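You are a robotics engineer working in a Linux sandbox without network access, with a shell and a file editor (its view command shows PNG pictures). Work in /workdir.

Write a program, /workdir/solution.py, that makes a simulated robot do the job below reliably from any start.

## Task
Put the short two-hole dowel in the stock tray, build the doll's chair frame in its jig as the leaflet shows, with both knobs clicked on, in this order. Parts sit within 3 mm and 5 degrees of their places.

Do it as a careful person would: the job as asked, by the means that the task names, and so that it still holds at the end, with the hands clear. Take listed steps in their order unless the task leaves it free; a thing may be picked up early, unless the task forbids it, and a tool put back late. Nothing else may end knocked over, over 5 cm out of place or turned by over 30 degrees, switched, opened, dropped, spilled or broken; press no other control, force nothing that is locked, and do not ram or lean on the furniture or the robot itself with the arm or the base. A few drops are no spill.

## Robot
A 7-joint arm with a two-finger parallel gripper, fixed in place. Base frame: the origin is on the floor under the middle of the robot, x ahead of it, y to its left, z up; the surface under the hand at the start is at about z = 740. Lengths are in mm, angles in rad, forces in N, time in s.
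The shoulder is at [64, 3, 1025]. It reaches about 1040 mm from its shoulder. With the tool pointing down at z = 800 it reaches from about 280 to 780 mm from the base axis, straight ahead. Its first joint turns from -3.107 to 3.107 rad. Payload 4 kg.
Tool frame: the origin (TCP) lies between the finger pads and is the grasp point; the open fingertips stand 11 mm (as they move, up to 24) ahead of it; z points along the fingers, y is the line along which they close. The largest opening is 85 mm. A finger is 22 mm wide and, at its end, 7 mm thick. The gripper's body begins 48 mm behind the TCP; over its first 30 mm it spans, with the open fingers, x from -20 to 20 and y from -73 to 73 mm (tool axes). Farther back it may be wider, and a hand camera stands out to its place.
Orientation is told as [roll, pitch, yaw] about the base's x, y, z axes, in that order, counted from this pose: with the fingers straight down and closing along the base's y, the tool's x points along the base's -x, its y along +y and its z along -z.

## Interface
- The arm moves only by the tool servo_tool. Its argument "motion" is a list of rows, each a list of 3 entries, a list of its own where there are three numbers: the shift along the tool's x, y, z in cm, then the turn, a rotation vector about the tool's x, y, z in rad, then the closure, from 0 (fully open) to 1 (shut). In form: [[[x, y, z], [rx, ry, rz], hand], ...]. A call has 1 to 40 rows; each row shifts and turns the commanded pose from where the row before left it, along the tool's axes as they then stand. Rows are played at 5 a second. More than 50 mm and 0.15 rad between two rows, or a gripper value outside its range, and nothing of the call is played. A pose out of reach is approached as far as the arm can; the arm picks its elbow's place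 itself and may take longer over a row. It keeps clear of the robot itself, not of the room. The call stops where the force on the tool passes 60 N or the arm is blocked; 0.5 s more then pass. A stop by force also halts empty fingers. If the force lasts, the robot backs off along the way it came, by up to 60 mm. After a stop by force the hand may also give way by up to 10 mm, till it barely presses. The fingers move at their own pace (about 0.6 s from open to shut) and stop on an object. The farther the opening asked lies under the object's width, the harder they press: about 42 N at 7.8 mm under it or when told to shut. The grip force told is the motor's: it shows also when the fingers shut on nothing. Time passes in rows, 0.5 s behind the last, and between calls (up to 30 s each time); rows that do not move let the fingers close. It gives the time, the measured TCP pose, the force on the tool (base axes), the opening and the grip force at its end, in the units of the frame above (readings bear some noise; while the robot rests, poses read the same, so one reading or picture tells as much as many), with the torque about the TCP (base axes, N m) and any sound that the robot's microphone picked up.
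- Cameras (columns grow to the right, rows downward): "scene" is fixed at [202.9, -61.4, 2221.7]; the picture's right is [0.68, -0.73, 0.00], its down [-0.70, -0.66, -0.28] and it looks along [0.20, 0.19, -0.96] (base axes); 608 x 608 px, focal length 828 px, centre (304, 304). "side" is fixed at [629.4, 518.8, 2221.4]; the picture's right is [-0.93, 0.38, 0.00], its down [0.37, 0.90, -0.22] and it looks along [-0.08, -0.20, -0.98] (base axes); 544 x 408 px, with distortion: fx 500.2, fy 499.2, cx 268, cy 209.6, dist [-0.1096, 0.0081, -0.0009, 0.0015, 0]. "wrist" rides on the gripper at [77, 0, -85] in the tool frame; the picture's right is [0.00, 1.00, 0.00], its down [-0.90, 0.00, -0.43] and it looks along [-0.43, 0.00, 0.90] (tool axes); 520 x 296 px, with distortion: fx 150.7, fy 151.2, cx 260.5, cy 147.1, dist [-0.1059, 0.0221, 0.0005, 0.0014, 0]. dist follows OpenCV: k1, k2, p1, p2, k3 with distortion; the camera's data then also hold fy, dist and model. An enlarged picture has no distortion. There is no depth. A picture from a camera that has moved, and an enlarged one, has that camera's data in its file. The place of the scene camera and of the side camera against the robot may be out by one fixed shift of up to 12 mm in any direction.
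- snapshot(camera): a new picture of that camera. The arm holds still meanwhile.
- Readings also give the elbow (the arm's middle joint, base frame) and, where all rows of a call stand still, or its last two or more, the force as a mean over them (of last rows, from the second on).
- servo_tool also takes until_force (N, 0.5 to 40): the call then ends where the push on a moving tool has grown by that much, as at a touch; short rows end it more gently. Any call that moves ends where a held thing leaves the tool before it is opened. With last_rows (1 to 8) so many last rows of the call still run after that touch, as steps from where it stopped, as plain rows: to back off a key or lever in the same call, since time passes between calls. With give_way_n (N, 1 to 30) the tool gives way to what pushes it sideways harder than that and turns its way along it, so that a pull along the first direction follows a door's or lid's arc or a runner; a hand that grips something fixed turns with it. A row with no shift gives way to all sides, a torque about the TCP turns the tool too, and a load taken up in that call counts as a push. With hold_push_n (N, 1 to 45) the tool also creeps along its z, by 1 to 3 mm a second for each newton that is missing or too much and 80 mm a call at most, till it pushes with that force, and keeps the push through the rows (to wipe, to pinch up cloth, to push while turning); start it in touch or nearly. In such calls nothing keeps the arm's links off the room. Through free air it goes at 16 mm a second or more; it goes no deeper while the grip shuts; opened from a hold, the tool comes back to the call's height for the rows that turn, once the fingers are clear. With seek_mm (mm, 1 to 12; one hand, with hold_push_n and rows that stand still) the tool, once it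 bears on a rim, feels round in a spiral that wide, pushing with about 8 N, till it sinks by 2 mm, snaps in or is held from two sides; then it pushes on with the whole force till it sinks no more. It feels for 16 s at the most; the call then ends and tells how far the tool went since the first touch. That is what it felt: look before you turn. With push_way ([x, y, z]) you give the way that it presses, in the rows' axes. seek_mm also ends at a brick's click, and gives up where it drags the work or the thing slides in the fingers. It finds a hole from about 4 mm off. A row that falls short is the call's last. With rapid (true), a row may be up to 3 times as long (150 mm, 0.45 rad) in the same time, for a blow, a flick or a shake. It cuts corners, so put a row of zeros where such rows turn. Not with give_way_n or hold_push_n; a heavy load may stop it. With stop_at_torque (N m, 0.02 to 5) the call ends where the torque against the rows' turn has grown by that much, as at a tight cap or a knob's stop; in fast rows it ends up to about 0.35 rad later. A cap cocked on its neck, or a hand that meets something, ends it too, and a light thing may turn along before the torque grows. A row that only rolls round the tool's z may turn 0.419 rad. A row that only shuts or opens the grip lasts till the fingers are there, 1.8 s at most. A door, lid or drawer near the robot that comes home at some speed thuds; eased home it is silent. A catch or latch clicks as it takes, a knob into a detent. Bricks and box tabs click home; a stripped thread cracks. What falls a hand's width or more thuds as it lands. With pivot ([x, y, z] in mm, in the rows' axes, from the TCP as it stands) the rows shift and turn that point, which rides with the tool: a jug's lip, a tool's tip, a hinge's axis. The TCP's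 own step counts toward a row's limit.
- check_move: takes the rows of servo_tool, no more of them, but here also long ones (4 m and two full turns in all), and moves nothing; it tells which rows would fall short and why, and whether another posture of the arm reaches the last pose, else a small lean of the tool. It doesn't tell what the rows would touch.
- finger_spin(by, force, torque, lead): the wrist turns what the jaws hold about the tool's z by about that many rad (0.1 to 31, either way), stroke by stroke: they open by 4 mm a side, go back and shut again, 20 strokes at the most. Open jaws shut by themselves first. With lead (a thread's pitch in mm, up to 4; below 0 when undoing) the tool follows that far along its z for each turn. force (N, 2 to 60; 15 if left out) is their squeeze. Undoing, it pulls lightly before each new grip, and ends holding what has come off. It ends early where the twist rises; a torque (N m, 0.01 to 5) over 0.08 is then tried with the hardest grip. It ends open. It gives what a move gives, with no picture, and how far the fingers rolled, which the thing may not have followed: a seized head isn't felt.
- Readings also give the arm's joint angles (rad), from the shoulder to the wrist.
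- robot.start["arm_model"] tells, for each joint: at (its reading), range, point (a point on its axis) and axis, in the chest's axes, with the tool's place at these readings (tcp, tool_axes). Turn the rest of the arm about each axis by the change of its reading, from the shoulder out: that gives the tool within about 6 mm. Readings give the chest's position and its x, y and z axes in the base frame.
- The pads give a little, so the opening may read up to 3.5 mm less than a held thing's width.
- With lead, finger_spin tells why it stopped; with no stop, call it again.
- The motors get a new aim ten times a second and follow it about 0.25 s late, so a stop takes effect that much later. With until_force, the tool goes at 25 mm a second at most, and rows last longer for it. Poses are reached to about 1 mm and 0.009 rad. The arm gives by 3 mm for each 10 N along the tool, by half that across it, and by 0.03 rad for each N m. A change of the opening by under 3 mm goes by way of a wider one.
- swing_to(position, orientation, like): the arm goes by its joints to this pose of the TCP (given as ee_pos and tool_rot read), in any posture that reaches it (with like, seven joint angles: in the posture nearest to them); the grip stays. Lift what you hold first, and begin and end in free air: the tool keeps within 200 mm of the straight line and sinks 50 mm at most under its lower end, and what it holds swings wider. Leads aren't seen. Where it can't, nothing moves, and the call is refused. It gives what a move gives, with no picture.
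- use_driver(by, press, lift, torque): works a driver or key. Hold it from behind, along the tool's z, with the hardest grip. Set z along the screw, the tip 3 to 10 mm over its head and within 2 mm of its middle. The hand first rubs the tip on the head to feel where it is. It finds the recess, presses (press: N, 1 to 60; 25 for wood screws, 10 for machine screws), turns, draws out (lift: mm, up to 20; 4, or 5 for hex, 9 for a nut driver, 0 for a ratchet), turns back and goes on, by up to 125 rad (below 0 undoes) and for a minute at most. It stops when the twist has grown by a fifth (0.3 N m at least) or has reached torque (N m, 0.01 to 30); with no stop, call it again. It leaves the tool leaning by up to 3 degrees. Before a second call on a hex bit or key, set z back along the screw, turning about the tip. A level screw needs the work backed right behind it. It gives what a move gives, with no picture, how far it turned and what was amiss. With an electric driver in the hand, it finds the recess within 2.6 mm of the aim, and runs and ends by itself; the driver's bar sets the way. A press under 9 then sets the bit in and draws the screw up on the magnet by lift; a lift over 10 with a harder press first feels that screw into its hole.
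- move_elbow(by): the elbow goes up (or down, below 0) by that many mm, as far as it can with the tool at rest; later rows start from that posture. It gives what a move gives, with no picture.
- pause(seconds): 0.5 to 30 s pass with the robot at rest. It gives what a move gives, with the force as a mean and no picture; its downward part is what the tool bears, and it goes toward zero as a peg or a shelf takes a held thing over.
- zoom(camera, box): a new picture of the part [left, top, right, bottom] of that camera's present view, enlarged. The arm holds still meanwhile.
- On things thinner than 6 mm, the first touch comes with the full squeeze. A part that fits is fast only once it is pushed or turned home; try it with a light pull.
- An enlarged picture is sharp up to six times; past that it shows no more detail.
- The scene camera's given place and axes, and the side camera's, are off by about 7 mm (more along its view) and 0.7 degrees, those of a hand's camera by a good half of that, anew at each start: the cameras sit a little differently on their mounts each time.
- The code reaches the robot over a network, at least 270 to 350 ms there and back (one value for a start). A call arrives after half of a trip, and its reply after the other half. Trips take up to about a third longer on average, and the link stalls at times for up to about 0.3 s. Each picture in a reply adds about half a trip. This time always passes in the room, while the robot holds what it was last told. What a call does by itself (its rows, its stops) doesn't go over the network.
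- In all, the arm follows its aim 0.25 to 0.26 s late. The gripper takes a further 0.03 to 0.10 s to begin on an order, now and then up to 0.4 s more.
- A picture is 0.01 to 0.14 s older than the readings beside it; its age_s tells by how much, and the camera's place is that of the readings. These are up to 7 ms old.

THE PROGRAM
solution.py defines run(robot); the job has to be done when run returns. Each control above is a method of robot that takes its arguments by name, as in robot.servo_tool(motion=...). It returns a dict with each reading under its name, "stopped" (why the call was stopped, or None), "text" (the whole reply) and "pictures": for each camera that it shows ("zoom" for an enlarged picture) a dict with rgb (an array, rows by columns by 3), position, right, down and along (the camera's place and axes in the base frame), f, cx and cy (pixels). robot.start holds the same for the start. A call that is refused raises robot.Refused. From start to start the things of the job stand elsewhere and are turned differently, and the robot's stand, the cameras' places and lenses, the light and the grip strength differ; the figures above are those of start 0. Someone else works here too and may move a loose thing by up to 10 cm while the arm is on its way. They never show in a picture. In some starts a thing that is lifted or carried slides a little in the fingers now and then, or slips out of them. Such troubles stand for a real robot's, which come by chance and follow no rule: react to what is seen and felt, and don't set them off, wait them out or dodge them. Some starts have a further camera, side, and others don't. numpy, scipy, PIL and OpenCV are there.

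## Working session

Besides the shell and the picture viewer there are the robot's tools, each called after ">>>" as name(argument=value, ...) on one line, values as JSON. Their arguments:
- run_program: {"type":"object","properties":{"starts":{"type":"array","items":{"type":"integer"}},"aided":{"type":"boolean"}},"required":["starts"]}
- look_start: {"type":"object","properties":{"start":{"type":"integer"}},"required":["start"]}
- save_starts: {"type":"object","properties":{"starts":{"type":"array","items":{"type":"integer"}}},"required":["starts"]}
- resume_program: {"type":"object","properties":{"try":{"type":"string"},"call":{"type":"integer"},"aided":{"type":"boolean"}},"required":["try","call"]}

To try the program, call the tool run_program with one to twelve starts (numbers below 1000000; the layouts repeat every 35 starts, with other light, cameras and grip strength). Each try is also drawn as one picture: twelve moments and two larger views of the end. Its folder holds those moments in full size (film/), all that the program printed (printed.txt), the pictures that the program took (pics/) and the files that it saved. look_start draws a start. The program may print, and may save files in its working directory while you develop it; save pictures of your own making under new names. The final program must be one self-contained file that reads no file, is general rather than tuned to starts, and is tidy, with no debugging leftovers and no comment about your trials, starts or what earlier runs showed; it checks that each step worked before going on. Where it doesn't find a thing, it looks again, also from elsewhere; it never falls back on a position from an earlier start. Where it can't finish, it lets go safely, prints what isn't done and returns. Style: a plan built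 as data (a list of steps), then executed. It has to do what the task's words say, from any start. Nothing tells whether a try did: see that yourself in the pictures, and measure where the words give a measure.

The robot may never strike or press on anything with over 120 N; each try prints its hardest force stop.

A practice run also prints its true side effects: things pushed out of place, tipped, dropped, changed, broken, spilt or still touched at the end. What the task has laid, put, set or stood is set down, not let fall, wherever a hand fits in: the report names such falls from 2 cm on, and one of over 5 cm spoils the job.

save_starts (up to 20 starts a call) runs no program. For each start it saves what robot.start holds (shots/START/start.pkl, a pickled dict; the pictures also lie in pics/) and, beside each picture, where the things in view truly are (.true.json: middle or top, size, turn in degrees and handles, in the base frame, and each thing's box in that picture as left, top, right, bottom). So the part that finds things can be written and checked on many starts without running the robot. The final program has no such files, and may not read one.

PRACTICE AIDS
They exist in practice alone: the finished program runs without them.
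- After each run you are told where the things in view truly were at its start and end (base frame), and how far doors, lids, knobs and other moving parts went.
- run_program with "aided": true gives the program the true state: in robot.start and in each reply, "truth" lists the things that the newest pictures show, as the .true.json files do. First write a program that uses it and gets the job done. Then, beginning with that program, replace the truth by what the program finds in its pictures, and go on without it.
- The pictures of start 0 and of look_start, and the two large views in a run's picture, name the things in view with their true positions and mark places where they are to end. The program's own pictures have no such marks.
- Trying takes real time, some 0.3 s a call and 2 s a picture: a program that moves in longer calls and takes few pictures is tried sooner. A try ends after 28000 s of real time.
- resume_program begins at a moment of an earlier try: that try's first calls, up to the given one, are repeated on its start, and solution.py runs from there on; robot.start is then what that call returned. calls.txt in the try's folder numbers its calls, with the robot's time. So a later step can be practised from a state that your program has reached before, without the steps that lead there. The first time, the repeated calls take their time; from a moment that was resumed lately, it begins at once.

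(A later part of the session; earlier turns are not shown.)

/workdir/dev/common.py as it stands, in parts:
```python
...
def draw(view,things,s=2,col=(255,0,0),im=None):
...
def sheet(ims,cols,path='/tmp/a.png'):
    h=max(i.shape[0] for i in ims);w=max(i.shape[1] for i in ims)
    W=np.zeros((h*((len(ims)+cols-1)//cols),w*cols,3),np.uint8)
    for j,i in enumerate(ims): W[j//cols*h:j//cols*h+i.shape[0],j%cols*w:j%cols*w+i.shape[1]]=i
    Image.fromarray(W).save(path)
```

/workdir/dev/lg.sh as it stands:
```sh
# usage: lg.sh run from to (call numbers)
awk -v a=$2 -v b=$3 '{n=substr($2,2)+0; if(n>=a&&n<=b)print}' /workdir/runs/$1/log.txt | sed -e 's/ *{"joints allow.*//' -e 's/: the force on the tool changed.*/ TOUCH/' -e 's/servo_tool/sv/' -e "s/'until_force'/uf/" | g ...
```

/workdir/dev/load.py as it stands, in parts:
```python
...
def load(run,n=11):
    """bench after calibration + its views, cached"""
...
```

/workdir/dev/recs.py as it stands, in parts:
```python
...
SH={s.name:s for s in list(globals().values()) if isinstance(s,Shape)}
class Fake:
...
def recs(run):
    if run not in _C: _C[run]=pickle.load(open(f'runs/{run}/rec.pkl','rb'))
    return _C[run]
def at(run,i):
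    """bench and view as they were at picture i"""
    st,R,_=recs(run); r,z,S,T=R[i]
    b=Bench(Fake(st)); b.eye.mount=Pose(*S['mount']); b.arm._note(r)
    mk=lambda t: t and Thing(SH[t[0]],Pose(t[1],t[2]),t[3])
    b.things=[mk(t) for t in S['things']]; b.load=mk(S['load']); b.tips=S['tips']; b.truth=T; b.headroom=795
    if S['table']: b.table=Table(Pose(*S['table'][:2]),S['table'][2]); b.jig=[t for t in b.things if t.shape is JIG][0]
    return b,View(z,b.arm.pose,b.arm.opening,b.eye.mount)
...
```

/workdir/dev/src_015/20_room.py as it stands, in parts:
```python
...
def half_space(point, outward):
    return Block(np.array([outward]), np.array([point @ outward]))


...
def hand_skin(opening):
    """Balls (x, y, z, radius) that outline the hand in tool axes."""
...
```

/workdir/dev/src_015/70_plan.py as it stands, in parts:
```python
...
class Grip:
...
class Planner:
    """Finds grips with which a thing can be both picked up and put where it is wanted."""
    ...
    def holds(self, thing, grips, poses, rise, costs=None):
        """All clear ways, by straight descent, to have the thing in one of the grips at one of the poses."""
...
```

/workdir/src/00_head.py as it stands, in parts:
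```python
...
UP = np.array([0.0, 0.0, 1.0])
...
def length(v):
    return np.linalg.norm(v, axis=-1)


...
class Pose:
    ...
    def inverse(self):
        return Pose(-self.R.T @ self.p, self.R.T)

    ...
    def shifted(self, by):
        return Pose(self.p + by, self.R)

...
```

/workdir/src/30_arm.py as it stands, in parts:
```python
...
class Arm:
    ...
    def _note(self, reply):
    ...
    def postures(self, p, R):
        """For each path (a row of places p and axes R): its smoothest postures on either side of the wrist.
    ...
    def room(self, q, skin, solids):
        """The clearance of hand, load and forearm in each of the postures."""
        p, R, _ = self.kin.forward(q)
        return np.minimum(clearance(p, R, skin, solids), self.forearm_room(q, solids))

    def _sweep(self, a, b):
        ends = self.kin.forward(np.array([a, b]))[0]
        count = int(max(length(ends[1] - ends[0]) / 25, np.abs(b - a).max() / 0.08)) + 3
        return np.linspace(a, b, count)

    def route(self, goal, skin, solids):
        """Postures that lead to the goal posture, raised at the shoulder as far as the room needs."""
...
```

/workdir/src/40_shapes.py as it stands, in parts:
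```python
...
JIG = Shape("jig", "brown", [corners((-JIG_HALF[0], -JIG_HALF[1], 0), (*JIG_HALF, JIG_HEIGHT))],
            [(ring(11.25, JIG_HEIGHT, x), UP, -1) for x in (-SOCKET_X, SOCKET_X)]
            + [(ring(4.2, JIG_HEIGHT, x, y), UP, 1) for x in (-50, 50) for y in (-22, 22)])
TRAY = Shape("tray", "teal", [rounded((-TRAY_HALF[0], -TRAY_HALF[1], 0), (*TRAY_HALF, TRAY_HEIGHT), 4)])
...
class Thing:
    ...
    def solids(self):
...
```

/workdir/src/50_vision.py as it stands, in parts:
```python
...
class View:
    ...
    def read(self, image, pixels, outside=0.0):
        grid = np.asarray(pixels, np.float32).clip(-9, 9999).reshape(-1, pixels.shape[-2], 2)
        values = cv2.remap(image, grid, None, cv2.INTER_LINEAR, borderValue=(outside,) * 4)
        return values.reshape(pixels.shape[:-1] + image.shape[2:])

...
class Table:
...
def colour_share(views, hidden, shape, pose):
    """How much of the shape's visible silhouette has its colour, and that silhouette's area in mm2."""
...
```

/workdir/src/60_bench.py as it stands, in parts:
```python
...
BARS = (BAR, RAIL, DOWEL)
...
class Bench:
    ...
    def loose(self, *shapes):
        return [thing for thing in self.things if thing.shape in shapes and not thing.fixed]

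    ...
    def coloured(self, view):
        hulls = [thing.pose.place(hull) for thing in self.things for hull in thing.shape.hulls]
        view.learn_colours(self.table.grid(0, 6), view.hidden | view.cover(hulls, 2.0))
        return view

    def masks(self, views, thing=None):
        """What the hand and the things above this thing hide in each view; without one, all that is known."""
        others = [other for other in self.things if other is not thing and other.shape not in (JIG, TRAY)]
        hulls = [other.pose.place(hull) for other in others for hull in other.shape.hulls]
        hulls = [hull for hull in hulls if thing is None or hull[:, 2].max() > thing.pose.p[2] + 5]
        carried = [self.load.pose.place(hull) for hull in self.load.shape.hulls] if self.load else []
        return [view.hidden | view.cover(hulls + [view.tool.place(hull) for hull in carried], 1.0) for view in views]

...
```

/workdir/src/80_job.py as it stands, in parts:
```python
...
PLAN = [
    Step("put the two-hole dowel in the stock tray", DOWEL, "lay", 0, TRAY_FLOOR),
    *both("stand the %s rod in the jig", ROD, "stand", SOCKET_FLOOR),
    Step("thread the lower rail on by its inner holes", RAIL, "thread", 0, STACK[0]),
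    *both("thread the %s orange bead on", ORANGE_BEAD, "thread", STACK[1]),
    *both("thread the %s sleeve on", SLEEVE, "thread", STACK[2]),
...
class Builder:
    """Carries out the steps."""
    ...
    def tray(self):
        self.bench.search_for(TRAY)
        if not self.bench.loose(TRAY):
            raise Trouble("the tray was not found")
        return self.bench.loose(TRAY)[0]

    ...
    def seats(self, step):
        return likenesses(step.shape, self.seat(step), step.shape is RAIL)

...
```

```bash
cd /workdir; echo == 29; sh dev/lg.sh 020_start29 44 60 150 | head -24; echo == 16; sh dev/lg.sh 020_start16 124 160 150 | grep -v 'gone_from\|> travel\|zoom' | head -64 | cut -c1-130 | grep -v ' sv [0-9]* \['; echo == 20; sh dev/lg.sh 020_start20 46 85 150 | grep -v ' sv \|swing\|> travel' | head -30
```

```text
== 29
 122.4 #44 . sv 4 [ 656.3 -107.9 821.3] F [ 0.2 0.1 -0.3] w 31.4 0.0 
 125.2 #45 . sv 10 {uf: 5} [ 656.1 -107.4 779.9] F [0.7 0.2 0.5] w 31.4 0.0 
 127.1 #46 . sv 5 {uf: 5} [ 655.9 -108.4 774.9] F [-0.7 0. 0.3] w 31.4 0.0 
 127.1 #46 > measure <dowel [ 651.8 -102.2 761.6]>
 127.1 #47 . zoom rec 13
 127.1 #47 < measure Fit([ 651.2 -102.4 761.7] ax[-52.4 84.8 7.9] sup 1.00 n164) 
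 129.0 #48 . sv 2 [ 656.5 -108.3 774.8] F [ 0.1 -0.1 0. ] w 25.3 26.3 
 131.6 #49 . sv 9 [ 656.5 -108.7 854. ] F [-0.8 -0.3 -0.4] w 25.3 26.3 
 131.6 #49 < fetch cpu 10
 131.6 #49 > fit_in put the two-hole dowel in the stock tray
 131.6 #49 > carry_to [72] 80.0
 131.6 #49 > travel [4]
 131.6 #49 ! travel there is no clear way to go
 131.6 #49 ! carry_to there is no clear way to go
 131.6 #49 ! fit_in there is no clear way to go
 131.6 #49 > recover put the two-hole dowel in the stock tray
 131.6 #49 < recover False 
 131.6 #49 > fit_in put the two-hole dowel in the stock tray
 131.6 #49 > carry_to [72] 80.0
 131.6 #49 > travel [4]
 131.6 #49 ! travel there is no clear way to go
 131.6 #49 ! carry_to there is no clear way to go
 131.6 #49 ! fit_in there is no clear way to go
 131.6 #49 > recover put the two-hole dowel in the stock tray
== 16
 306.8 #124 > measure <rod [499.7 -62.3 846.7]>
 306.8 #125 < measure Fit([499.5 -62.6 846.7] ax[ -0. -0. 100.] sup 0.84 n193) 
 306.8 #125 < inspect Pose([499.5 -62.6 846.7] ax[ -0. -0. 100.]) 
 306.8 #125 > see_tips stand the second rod in the jig Pose([499.5 -62.6 846.7] ax[ -0. -0. 100.])
 306.8 #126 tip 0 0.8 90 [-0.2 -0.4 0. ]
 306.8 #127 tip 0 0.8 91 [-0.3 0.2 0. ]
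 306.8 #127 < carry_out cpu 7
 306.8 #127 > carry_out thread the lower rail on by its inner holes
 306.8 #127 > fetch thread the lower rail on by its inner holes
 306.8 #127 > search_for rail or dowel
 306.8 #127 > picks <rail [ 610.6 -362.5 752.2]> [4] 204.0 True
 306.8 #127 < picks [8] cpu 3
 306.8 #127 > picks <rail [ 445.9 -187.4 752.2]> [4] 204.0 True
 306.8 #127 < picks [] 
 306.8 #127 > pick_up [8]
 319.8 #129 . swing_to 0 [ 615. -360.4 851.2] F [-0.2 -0.5 0. ] w 32.7 0.0 
 319.8 #129 < travel Hold(lean 98 roll 16 p[ 0. 0. 19.5] tilt 15 yroll 13 cost 5.4 q[-0.5 1.2 0. 0.4 0.2 1.7 -1.3]) 
 321.2 #130 > confirm <rail [ 610.6 -362.5 752.2]>
 321.2 #131 > measure <rail [ 610.6 -362.5 752.2]>
 321.2 #132 < measure Fit([ 610.2 -362. 752.3] ax[19.3 98.1 -0. ] sup 1.00 n225) 
 326.6 #134 . sv 10 {uf: 5} [ 615. -360.2 775.6] F [ 1. 0.2 -0.1] w 32.7 0.0 
 328.3 #135 . sv 4 {uf: 5} [ 615.6 -360.4 771. ] F [0.2 0.3 0.4] w 32.7 0.0 
 328.3 #135 > measure <rail [ 610.2 -362. 752.3]>
 328.3 #136 < measure Fit([ 610.2 -362. 752.3] ax[19.2 98.1 -0. ] sup 1.00 n168) 
 332.8 #138 < fetch cpu 5
 332.8 #138 > fit_in thread the lower rail on by its inner holes
 332.8 #138 > carry_to [4] 204.0
 332.8 #138 ! travel there is no clear way to go
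 332.8 #138 ! carry_to there is no clear way to go
 332.8 #138 ! fit_in there is no clear way to go
 332.8 #138 > recover thread the lower rail on by its inner holes
 332.8 #138 < recover False 
 332.8 #138 > fit_in thread the lower rail on by its inner holes
 332.8 #138 > carry_to [4] 204.0
 332.8 #138 ! travel there is no clear way to go
 332.8 #138 ! carry_to there is no clear way to go
 332.8 #138 ! fit_in there is no clear way to go
 332.8 #138 > recover thread the lower rail on by its inner holes
 332.8 #138 < recover False 
 332.8 #138 > fit_in thread the lower rail on by its inner holes
 332.8 #138 > carry_to [4] 204.0
 332.8 #138 ! travel there is no clear way to go
 332.8 #138 ! carry_to there is no clear way to go
 332.8 #138 ! fit_in there is no clear way to go
 332.8 #138 > recover thread the lower rail on by its inner holes
 332.8 #138 < recover False 
 332.8 #138 > fit_in thread the lower rail on by its inner holes
 332.8 #138 > carry_to [4] 204.0
 332.8 #138 ! travel there is no clear way to go
 332.8 #138 ! carry_to there is no clear way to go
 332.8 #138 ! fit_in there is no clear way to go
 332.8 #138 > recover thread the lower rail on by its inner holes
 332.8 #138 < recover False 
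 332.8 #138 > fit_in thread the lower rail on by its inner holes
 332.8 #138 > carry_to [4] 204.0
 332.8 #138 ! travel there is no clear way to go
 332.8 #138 ! carry_to there is no clear way to go
 332.8 #138 ! fit_in there is no clear way to go
== 20
 139.2 #46 . zoom rec 13
 139.2 #46 < measure Fit([ 339.2 -214.7 763.9] ax[ 7.2 99.7 -2.3] sup 0.68 n74) 
 141.3 #47 > work_loose <rack [ 454.1 -365.6 740.2]>
 141.3 #48 . zoom rec 14
 144.0 #50 . zoom rec 15
 156.1 #56 . zoom rec 16
 158.9 #58 . zoom rec 17
 171.6 #64 . zoom rec 18
 174.5 #66 . zoom rec 19
 186.9 #72 . zoom rec 20
 189.8 #74 . zoom rec 21
 192.9 #75 < fetch cpu 25
 192.9 #75 > fit_in put the two-hole dowel in the stock tray
 192.9 #75 > carry_to [72] 80.0
 200.3 #77 < travel Hold(lean -120 roll 0 p[ 0.4 0. 19.7] tilt 30 yroll 0 cost 3.0 q[0.8 0.6 0. 2. 0.4 1. 0.5]) 
 201.8 #78 < carry_to Pose([348.6 117.6 757.7] ax[ 0.3 -100. 0. ]) 
 201.8 #78 > confirm <tray [348.6 117.6 740.2]>
 201.8 #78 > gone_from_view 
 201.8 #79 . zoom rec 22
 201.8 #79 < gone_from_view [<tray [348.6 117.6 740.2]>] 
 201.8 #79 > measure <tray [348.6 117.6 740.2]>
 201.8 #80 . zoom rec 23
 201.8 #80 < measure Fit([350.3 117.6 740.2] ax[ -0. 0. 100.] sup 0.76 n38) 
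 201.8 #80 > find_again [<tray [348.6 117.6 740.2]>]
 201.8 #80 > search_for tray [348.6 117.6 740.2]
 210.4 #83 . zoom rec 24
```

```bash
cd /workdir && cat > /tmp/t.py <<'EOF'
exec(open('/workdir/dev/recs.py').read())
ims=[]
for i in (22,23,24,25,26,28):
    b,v=at('020_start20',i); b0,_=at('020_start20',22); tray=b0.loose(TRAY)[0]
    b.coloured(v); m=b.masks([v],tray)
    print(i,colour_share([v],m,TRAY,tray.pose))
    im=draw(v,[tray],1); im2=np.dstack([255*v.colours['teal'],100*m[0],100*v.colours['dark']]).astype(np.uint8); ims+=[im,im2]
sheet(ims[:8],4)
EOF
python /tmp/t.py
```

```text
22 (np.float64(0.17076247167022673), np.float64(24004.75246526634))
23 (np.float64(0.17171073396187936), np.float64(24004.75246526634))
24 (np.float64(0.43294580274288463), np.float64(35414.036082161685))
25 (np.float64(0.20442585935168606), np.float64(33623.380483205285))
26 (np.float64(0.038020062886982536), np.float64(33833.291469167845))
28 (np.float64(0.8425516212955743), np.float64(36812.27051453323))
```

View /tmp/a.png

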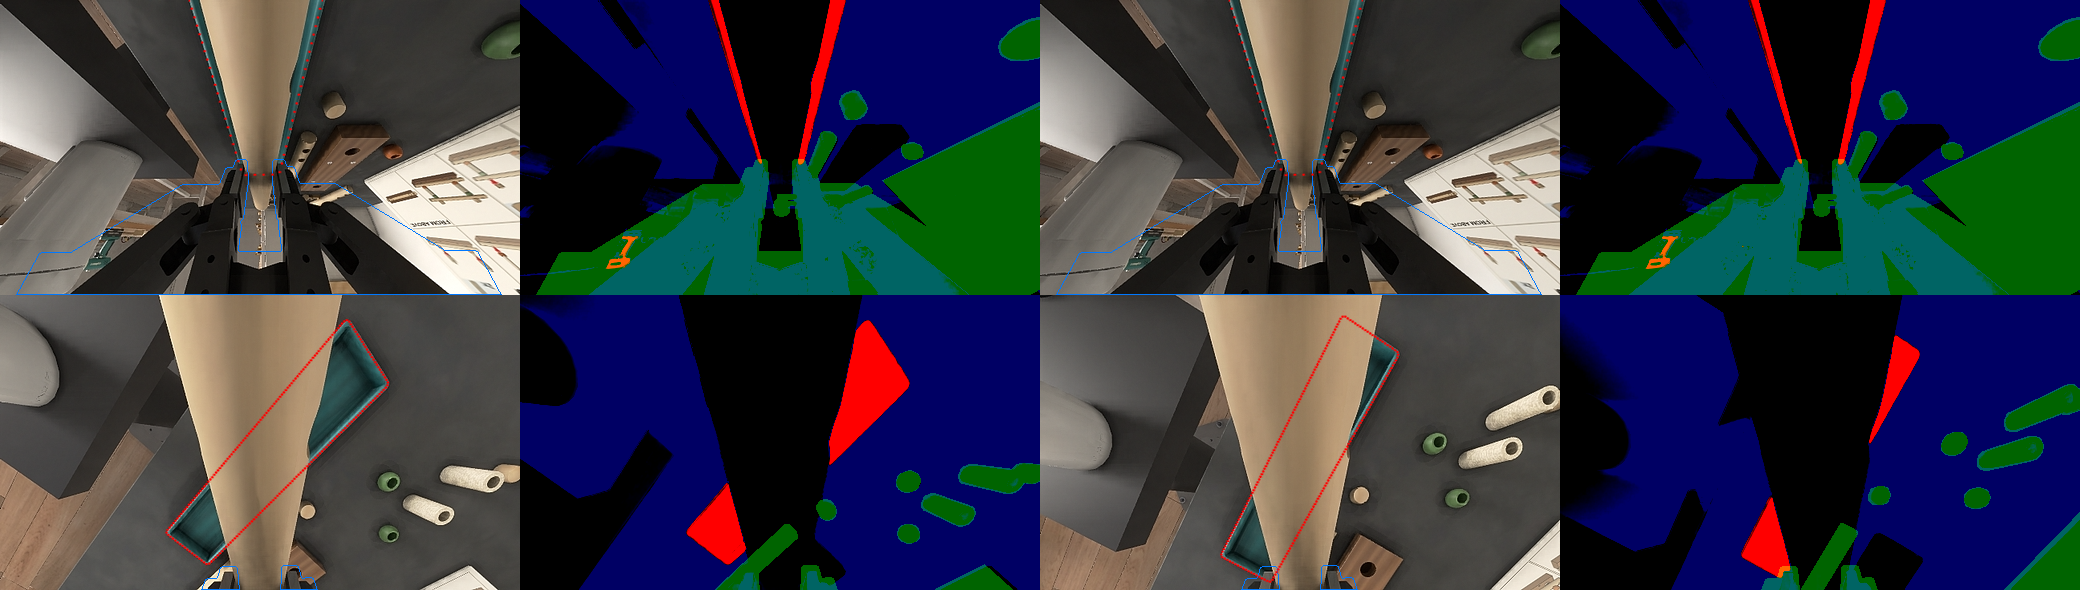

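```bash
cd /workdir && cat >> dev/recs.py <<'EOF'
def final(run,pos=None):
    """Builder in the run's last state, with the arm as in the last logged reply"""
    st,R,S=recs(run); B=Builder(Fake(st)); b=B.bench; b.eye.mount=Pose(*S['mount']); b.arm._note(R[-1][0])
    mk=lambda t: t and Thing(SH[t[0]],Pose(t[1],t[2]),t[3])
    b.things=[mk(t) for t in S['things']]; b.load=mk(S['load']); B.tips=S['tips']; b.headroom=795
    b.table=Table(Pose(*S['table'][:2]),S['table'][2]); b.jig=[t for t in b.things if t.shape is JIG][0]
    return B
def builder(run,i):
    B=Builder(Fake(recs(run)[0])); b,v=at(run,i); B.bench,B.arm,B.eye,B.tips=b,b.arm,b.eye,b.tips; B.planner=Planner(b); return B
EOF
cat > /tmp/t.py <<'EOF'
exec(open('/workdir/dev/recs.py').read())
np.set_printoptions(precision=2,suppress=True)
for run,i,k in (('020_start29',13,0),('020_start16',32,3)):
    B=builder(run,i); b=B.bench; arm=b.arm; st=PLAN[k]
    t=min(b.loose(*BARS),key=lambda t:length(t.pose.p-arm.pose.p)); print(run,t.shape.name,t.pose.p,arm.pose.p)
    b.things.remove(t); b.load=Thing(t.shape,arm.pose.inverse()@t.pose)
    up=arm.pose.shifted(80*UP); qs=arm.postures(up.p[None,None],up.R[None,None]); arm.q=min((q[0] for _,q,_ in qs),key=lambda q:length(q-arm.q)); arm.pose=up
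    H=B.planner.holds(b.load,[Grip(b.load.pose,0)],[p.shifted(3*UP) for p in B.seats(st)],st.rise-3)
    skin=np.vstack([hand_skin(25),b.load.skin()]); solids=b.solids()+[half_space(795*UP,UP)]
    print('q',arm.q,'room now',arm.room(arm.q[None],skin,solids),[ (i,round(arm.room(arm.q[None],skin,[s])[0],1)) for i,s in enumerate(solids) if arm.room(arm.q[None],skin,[s])[0]<30],len(solids))
    for h in H:
        print(h.posture,'room',arm.room(h.posture[None],skin,solids),arm.route(h.posture,skin,solids) is not None, arm.room(arm._sweep(arm.q,arm.q-.4*np.eye(7)[1]),skin,solids))
EOF
grep -n 'rec 3[0-9]' runs/020_start16/log.txt | head -12 | tr -s ' ' | tr '\n' ';'; python /tmp/t.py
```

```text
269: 306.8 #125 . zoom rec 30;273: 306.8 #126 . zoom rec 31;275: 306.8 #127 . zoom rec 32;293: 321.2 #131 . zoom rec 33;296: 321.2 #132 . zoom rec 34;302: 328.3 #136 . zoom rec 35;408: 364.6 #148 . zoom rec 36;413: 369.5 #151 . zoom rec 37;418: 382.3 #154 . zoom rec 38;020_start29 dowel [ 651.82 -102.15  761.57] [ 655.9 -108.4  774.9]
q [-0.21  0.91  0.    1.06 -0.06  1.23 -0.78] room now [-3.83] [(0, np.float64(-3.8)), (27, np.float64(22.9))] 28
[ 0.74  0.36  0.    2.17 -0.    0.61 -1.53] room [29.21] False [ -3.83  -9.35 -14.1  -18.08 -21.27 -23.67 -25.29 -26.11 -26.14 -25.38 -23.83 -21.49]
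[0.78 0.36 0.   2.18 0.   0.61 1.57] room [29.21] False [ -3.83  -9.35 -14.1  -18.08 -21.27 -23.67 -25.29 -26.11 -26.14 -25.38 -23.83 -21.49]
[ 0.35  0.41 -0.5   2.16 -2.82 -0.64  1.27] room [29.09] False [ -3.83  -9.35 -14.1  -18.08 -21.27 -23.67 -25.29 -26.11 -26.14 -25.38 -23.83 -21.49]
[ 0.39  0.41 -0.5   2.16 -2.81 -0.64 -1.91] room [29.09] False [ -3.83  -9.35 -14.1  -18.08 -21.27 -23.67 -25.29 -26.11 -26.14 -25.38 -23.83 -21.49]
020_start16 rail [ 445.85 -187.42  752.23] [ 446.6 -151.4 1051.7]
q [-0.38  0.24  0.    1.3  -0.    1.6   0.37] room now [23.72] [(27, np.float64(23.7))] 28
```

```bash
cd /workdir && wc -l src/*.py dev/*.py && cat src/00_head.py src/10_kin.py
```

```text
   102 src/00_head.py
    61 src/10_kin.py
    92 src/20_room.py
   174 src/30_arm.py
   112 src/40_shapes.py
   450 src/50_vision.py
   282 src/60_bench.py
   159 src/70_plan.py
   363 src/80_job.py
    45 dev/ba0.py
    13 dev/base0.py
    31 dev/colours.py
    28 dev/common.py
    13 dev/det.py
    20 dev/expA.py
    21 dev/expB.py
    36 dev/expC.py
    18 dev/expD.py
    61 dev/geom.py
    20 dev/gripview.py
    28 dev/lay.py
    31 dev/load.py
    81 dev/log.py
    24 dev/main2.py
    10 dev/main3.py
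    15 dev/plan.py
    10 dev/rec.py
    52 dev/recs.py
    21 dev/resume.py
    36 dev/stats.py
    19 dev/survey_main.py
  2428 total
"""Puts the two-hole dowel in the stock tray and builds the doll's chair frame in its jig.

The hand camera surveys the table and is calibrated on the jig. The job is a list of steps (PLAN).
Each step finds its part afresh, chooses a clear grip, measures the part in the fingers and checks
the result. Lengths are in mm, angles in rad.
"""
from dataclasses import dataclass, field, replace
from itertools import product

import cv2
import numpy as np
from scipy import ndimage
from scipy.optimize import least_squares
from scipy.spatial.transform import Rotation

UP = np.array([0.0, 0.0, 1.0])
DEG = np.pi / 180


class Trouble(Exception):
    """Something did not go as planned."""


# ---------------------------------------------------------------- geometry

def unit(v):
    v = np.asarray(v, float)
    return v / np.linalg.norm(v, axis=-1, keepdims=True)


def length(v):
    return np.linalg.norm(v, axis=-1)


def turn(rotvec):
    return Rotation.from_rotvec(rotvec).as_matrix()


def rotvec_of(matrix):
    return Rotation.from_matrix(matrix).as_rotvec()


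def level(azimuth):
    return np.array([np.cos(azimuth), np.sin(azimuth), 0.0])


def azimuth_of(v):
    return np.arctan2(v[1], v[0])


def angle_between(a, b):
    return np.arccos(np.clip(unit(a) @ unit(b), -1, 1))


def frame_on(z, x=None):
    """A right-handed frame with this z axis and its x axis as near to x as can be."""
    z = unit(z)
    x = np.eye(3)[np.argmin(np.abs(z))] if x is None else x
    y = unit(np.cross(z, x))
    return np.column_stack([np.cross(y, z), y, z])


def hand_frame(azimuth, tilt):
    """Fingers tilted from straight down towards the azimuth; the camera is on that side too."""
    out = level(azimuth)
    return frame_on(np.sin(tilt) * out - np.cos(tilt) * UP, np.cos(tilt) * out + np.sin(tilt) * UP)


@dataclass
class Pose:
    p: np.ndarray
    R: np.ndarray

    def __matmul__(self, other):
        return Pose(self.p + self.R @ other.p, self.R @ other.R)

    def inverse(self):
        return Pose(-self.R.T @ self.p, self.R.T)

    def place(self, local):
        return self.p + np.asarray(local) @ self.R.T

    def local(self, points):
        return (np.asarray(points) - self.p) @ self.R

    def shifted(self, by):
        return Pose(self.p + by, self.R)

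    def swung(self, point, rotvec):
        return Pose(point, turn(rotvec)) @ self.shifted(-point)

    def towards(self, other, share):
        swing = rotvec_of(self.R.T @ other.R)
        return Pose(self.p + share * (other.p - self.p), self.R @ turn(share * swing))

    @property
    def axis(self):
        return self.R[:, 2]


END_FOR_END = Pose(np.zeros(3), np.diag([1.0, -1.0, -1.0]))


# ---------------------------------------------------------------- the arm's kinematics

class Kinematics:
    """Forward and inverse kinematics of many postures at once, from the robot's own arm model."""

    def __init__(self, start):
        model = start["arm_model"]
        chest = Pose(np.array(start["chest position"]), np.array(start["chest axes"]).T)
        self.points = chest.place(model["point"])
        self.axes = unit(np.array(model["axis"]) @ chest.R.T)
        self.limits = np.array(model["range"])
        self.tool = chest @ Pose(np.array(model["tcp"]), np.array(model["tool_axes"]).T)
        links = [Pose(p[0], R[0]) for p, R in self._links(-np.array([model["at"]]))]
        self.points = np.array([link.place(p) for link, p in zip(links, self.points)])
        self.axes = np.array([link.R @ a for link, a in zip(links, self.axes)])
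        self.tool = links[-1] @ self.tool
        self.shoulder = np.append(self.points[0, :2], self.points[1, 2])
        self.upper_arm, self.forearm = np.diff(self.points[[1, 3, 5], 2])
        self.wrist_in_tool = self.tool.local(self.points[5])

    def _links(self, q):
        p, R = np.zeros((len(q), 3)), np.tile(np.eye(3), (len(q), 1, 1))
        for point, axis, angle in zip(self.points, self.axes, q.T):
            step = turn(angle[:, None] * axis)
            p = p + np.einsum("nij,nj->ni", R, point - step @ point)
            R = R @ step
            yield p, R

    def forward(self, q):
        """The tool's places and axes, and the elbow's places."""
        links = list(self._links(q))
        p, R = links[-1]
        return p + R @ self.tool.p, R @ self.tool.R, links[3][0] + links[3][1] @ self.points[3]

    def inverse(self, p, R, swivel, flip):
        """Elbow-up postures with the third joint at swivel and the wrist bent to the side flip."""
        wrist = p + R @ self.wrist_in_tool
        aim = wrist - self.shoulder
        a, b = self.upper_arm, self.forearm
        for _ in range(5):
            q4 = np.arccos(np.clip((length(aim) ** 2 - a * a - b * b) / (2 * a * b), -1, 1))
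            x, y, z = b * np.sin(q4) * np.cos(swivel), -b * np.sin(q4) * np.sin(swivel), a + b * np.cos(q4)
            q2 = np.arccos(np.clip(aim[:, 2] / np.hypot(x, z), -1, 1)) - np.arctan2(x, z)
            q1 = np.arctan2(aim[:, 1], aim[:, 0]) - np.arctan2(y, x * np.cos(q2) + z * np.sin(q2))
            q = np.column_stack([q1, q2, np.broadcast_to(swivel, q1.shape), q4])
            shift, forearm = list(self._links(q))[-1]
            miss = wrist - shift - forearm @ self.points[5]
            aim = aim + miss
        M = forearm.transpose(0, 2, 1) @ R @ self.tool.R.T
        q = np.column_stack([q, -np.arctan2(flip * M[:, 1, 2], flip * M[:, 0, 2]),
                             flip * np.arccos(np.clip(M[:, 2, 2], -1, 1)),
                             -np.arctan2(flip * M[:, 2, 1], -flip * M[:, 2, 0])])
        q[length(miss) > 3] = np.nan
        return q

    def slack(self, q):
        """How far each posture is from a joint's end, a stretched elbow and a straight wrist."""
        ends = np.minimum(q - self.limits[:, 0], self.limits[:, 1] - q).min(-1)
        return np.nan_to_num(np.minimum(ends, np.minimum(q[..., 3] - 0.15, np.abs(q[..., 5]))), nan=-1)
```

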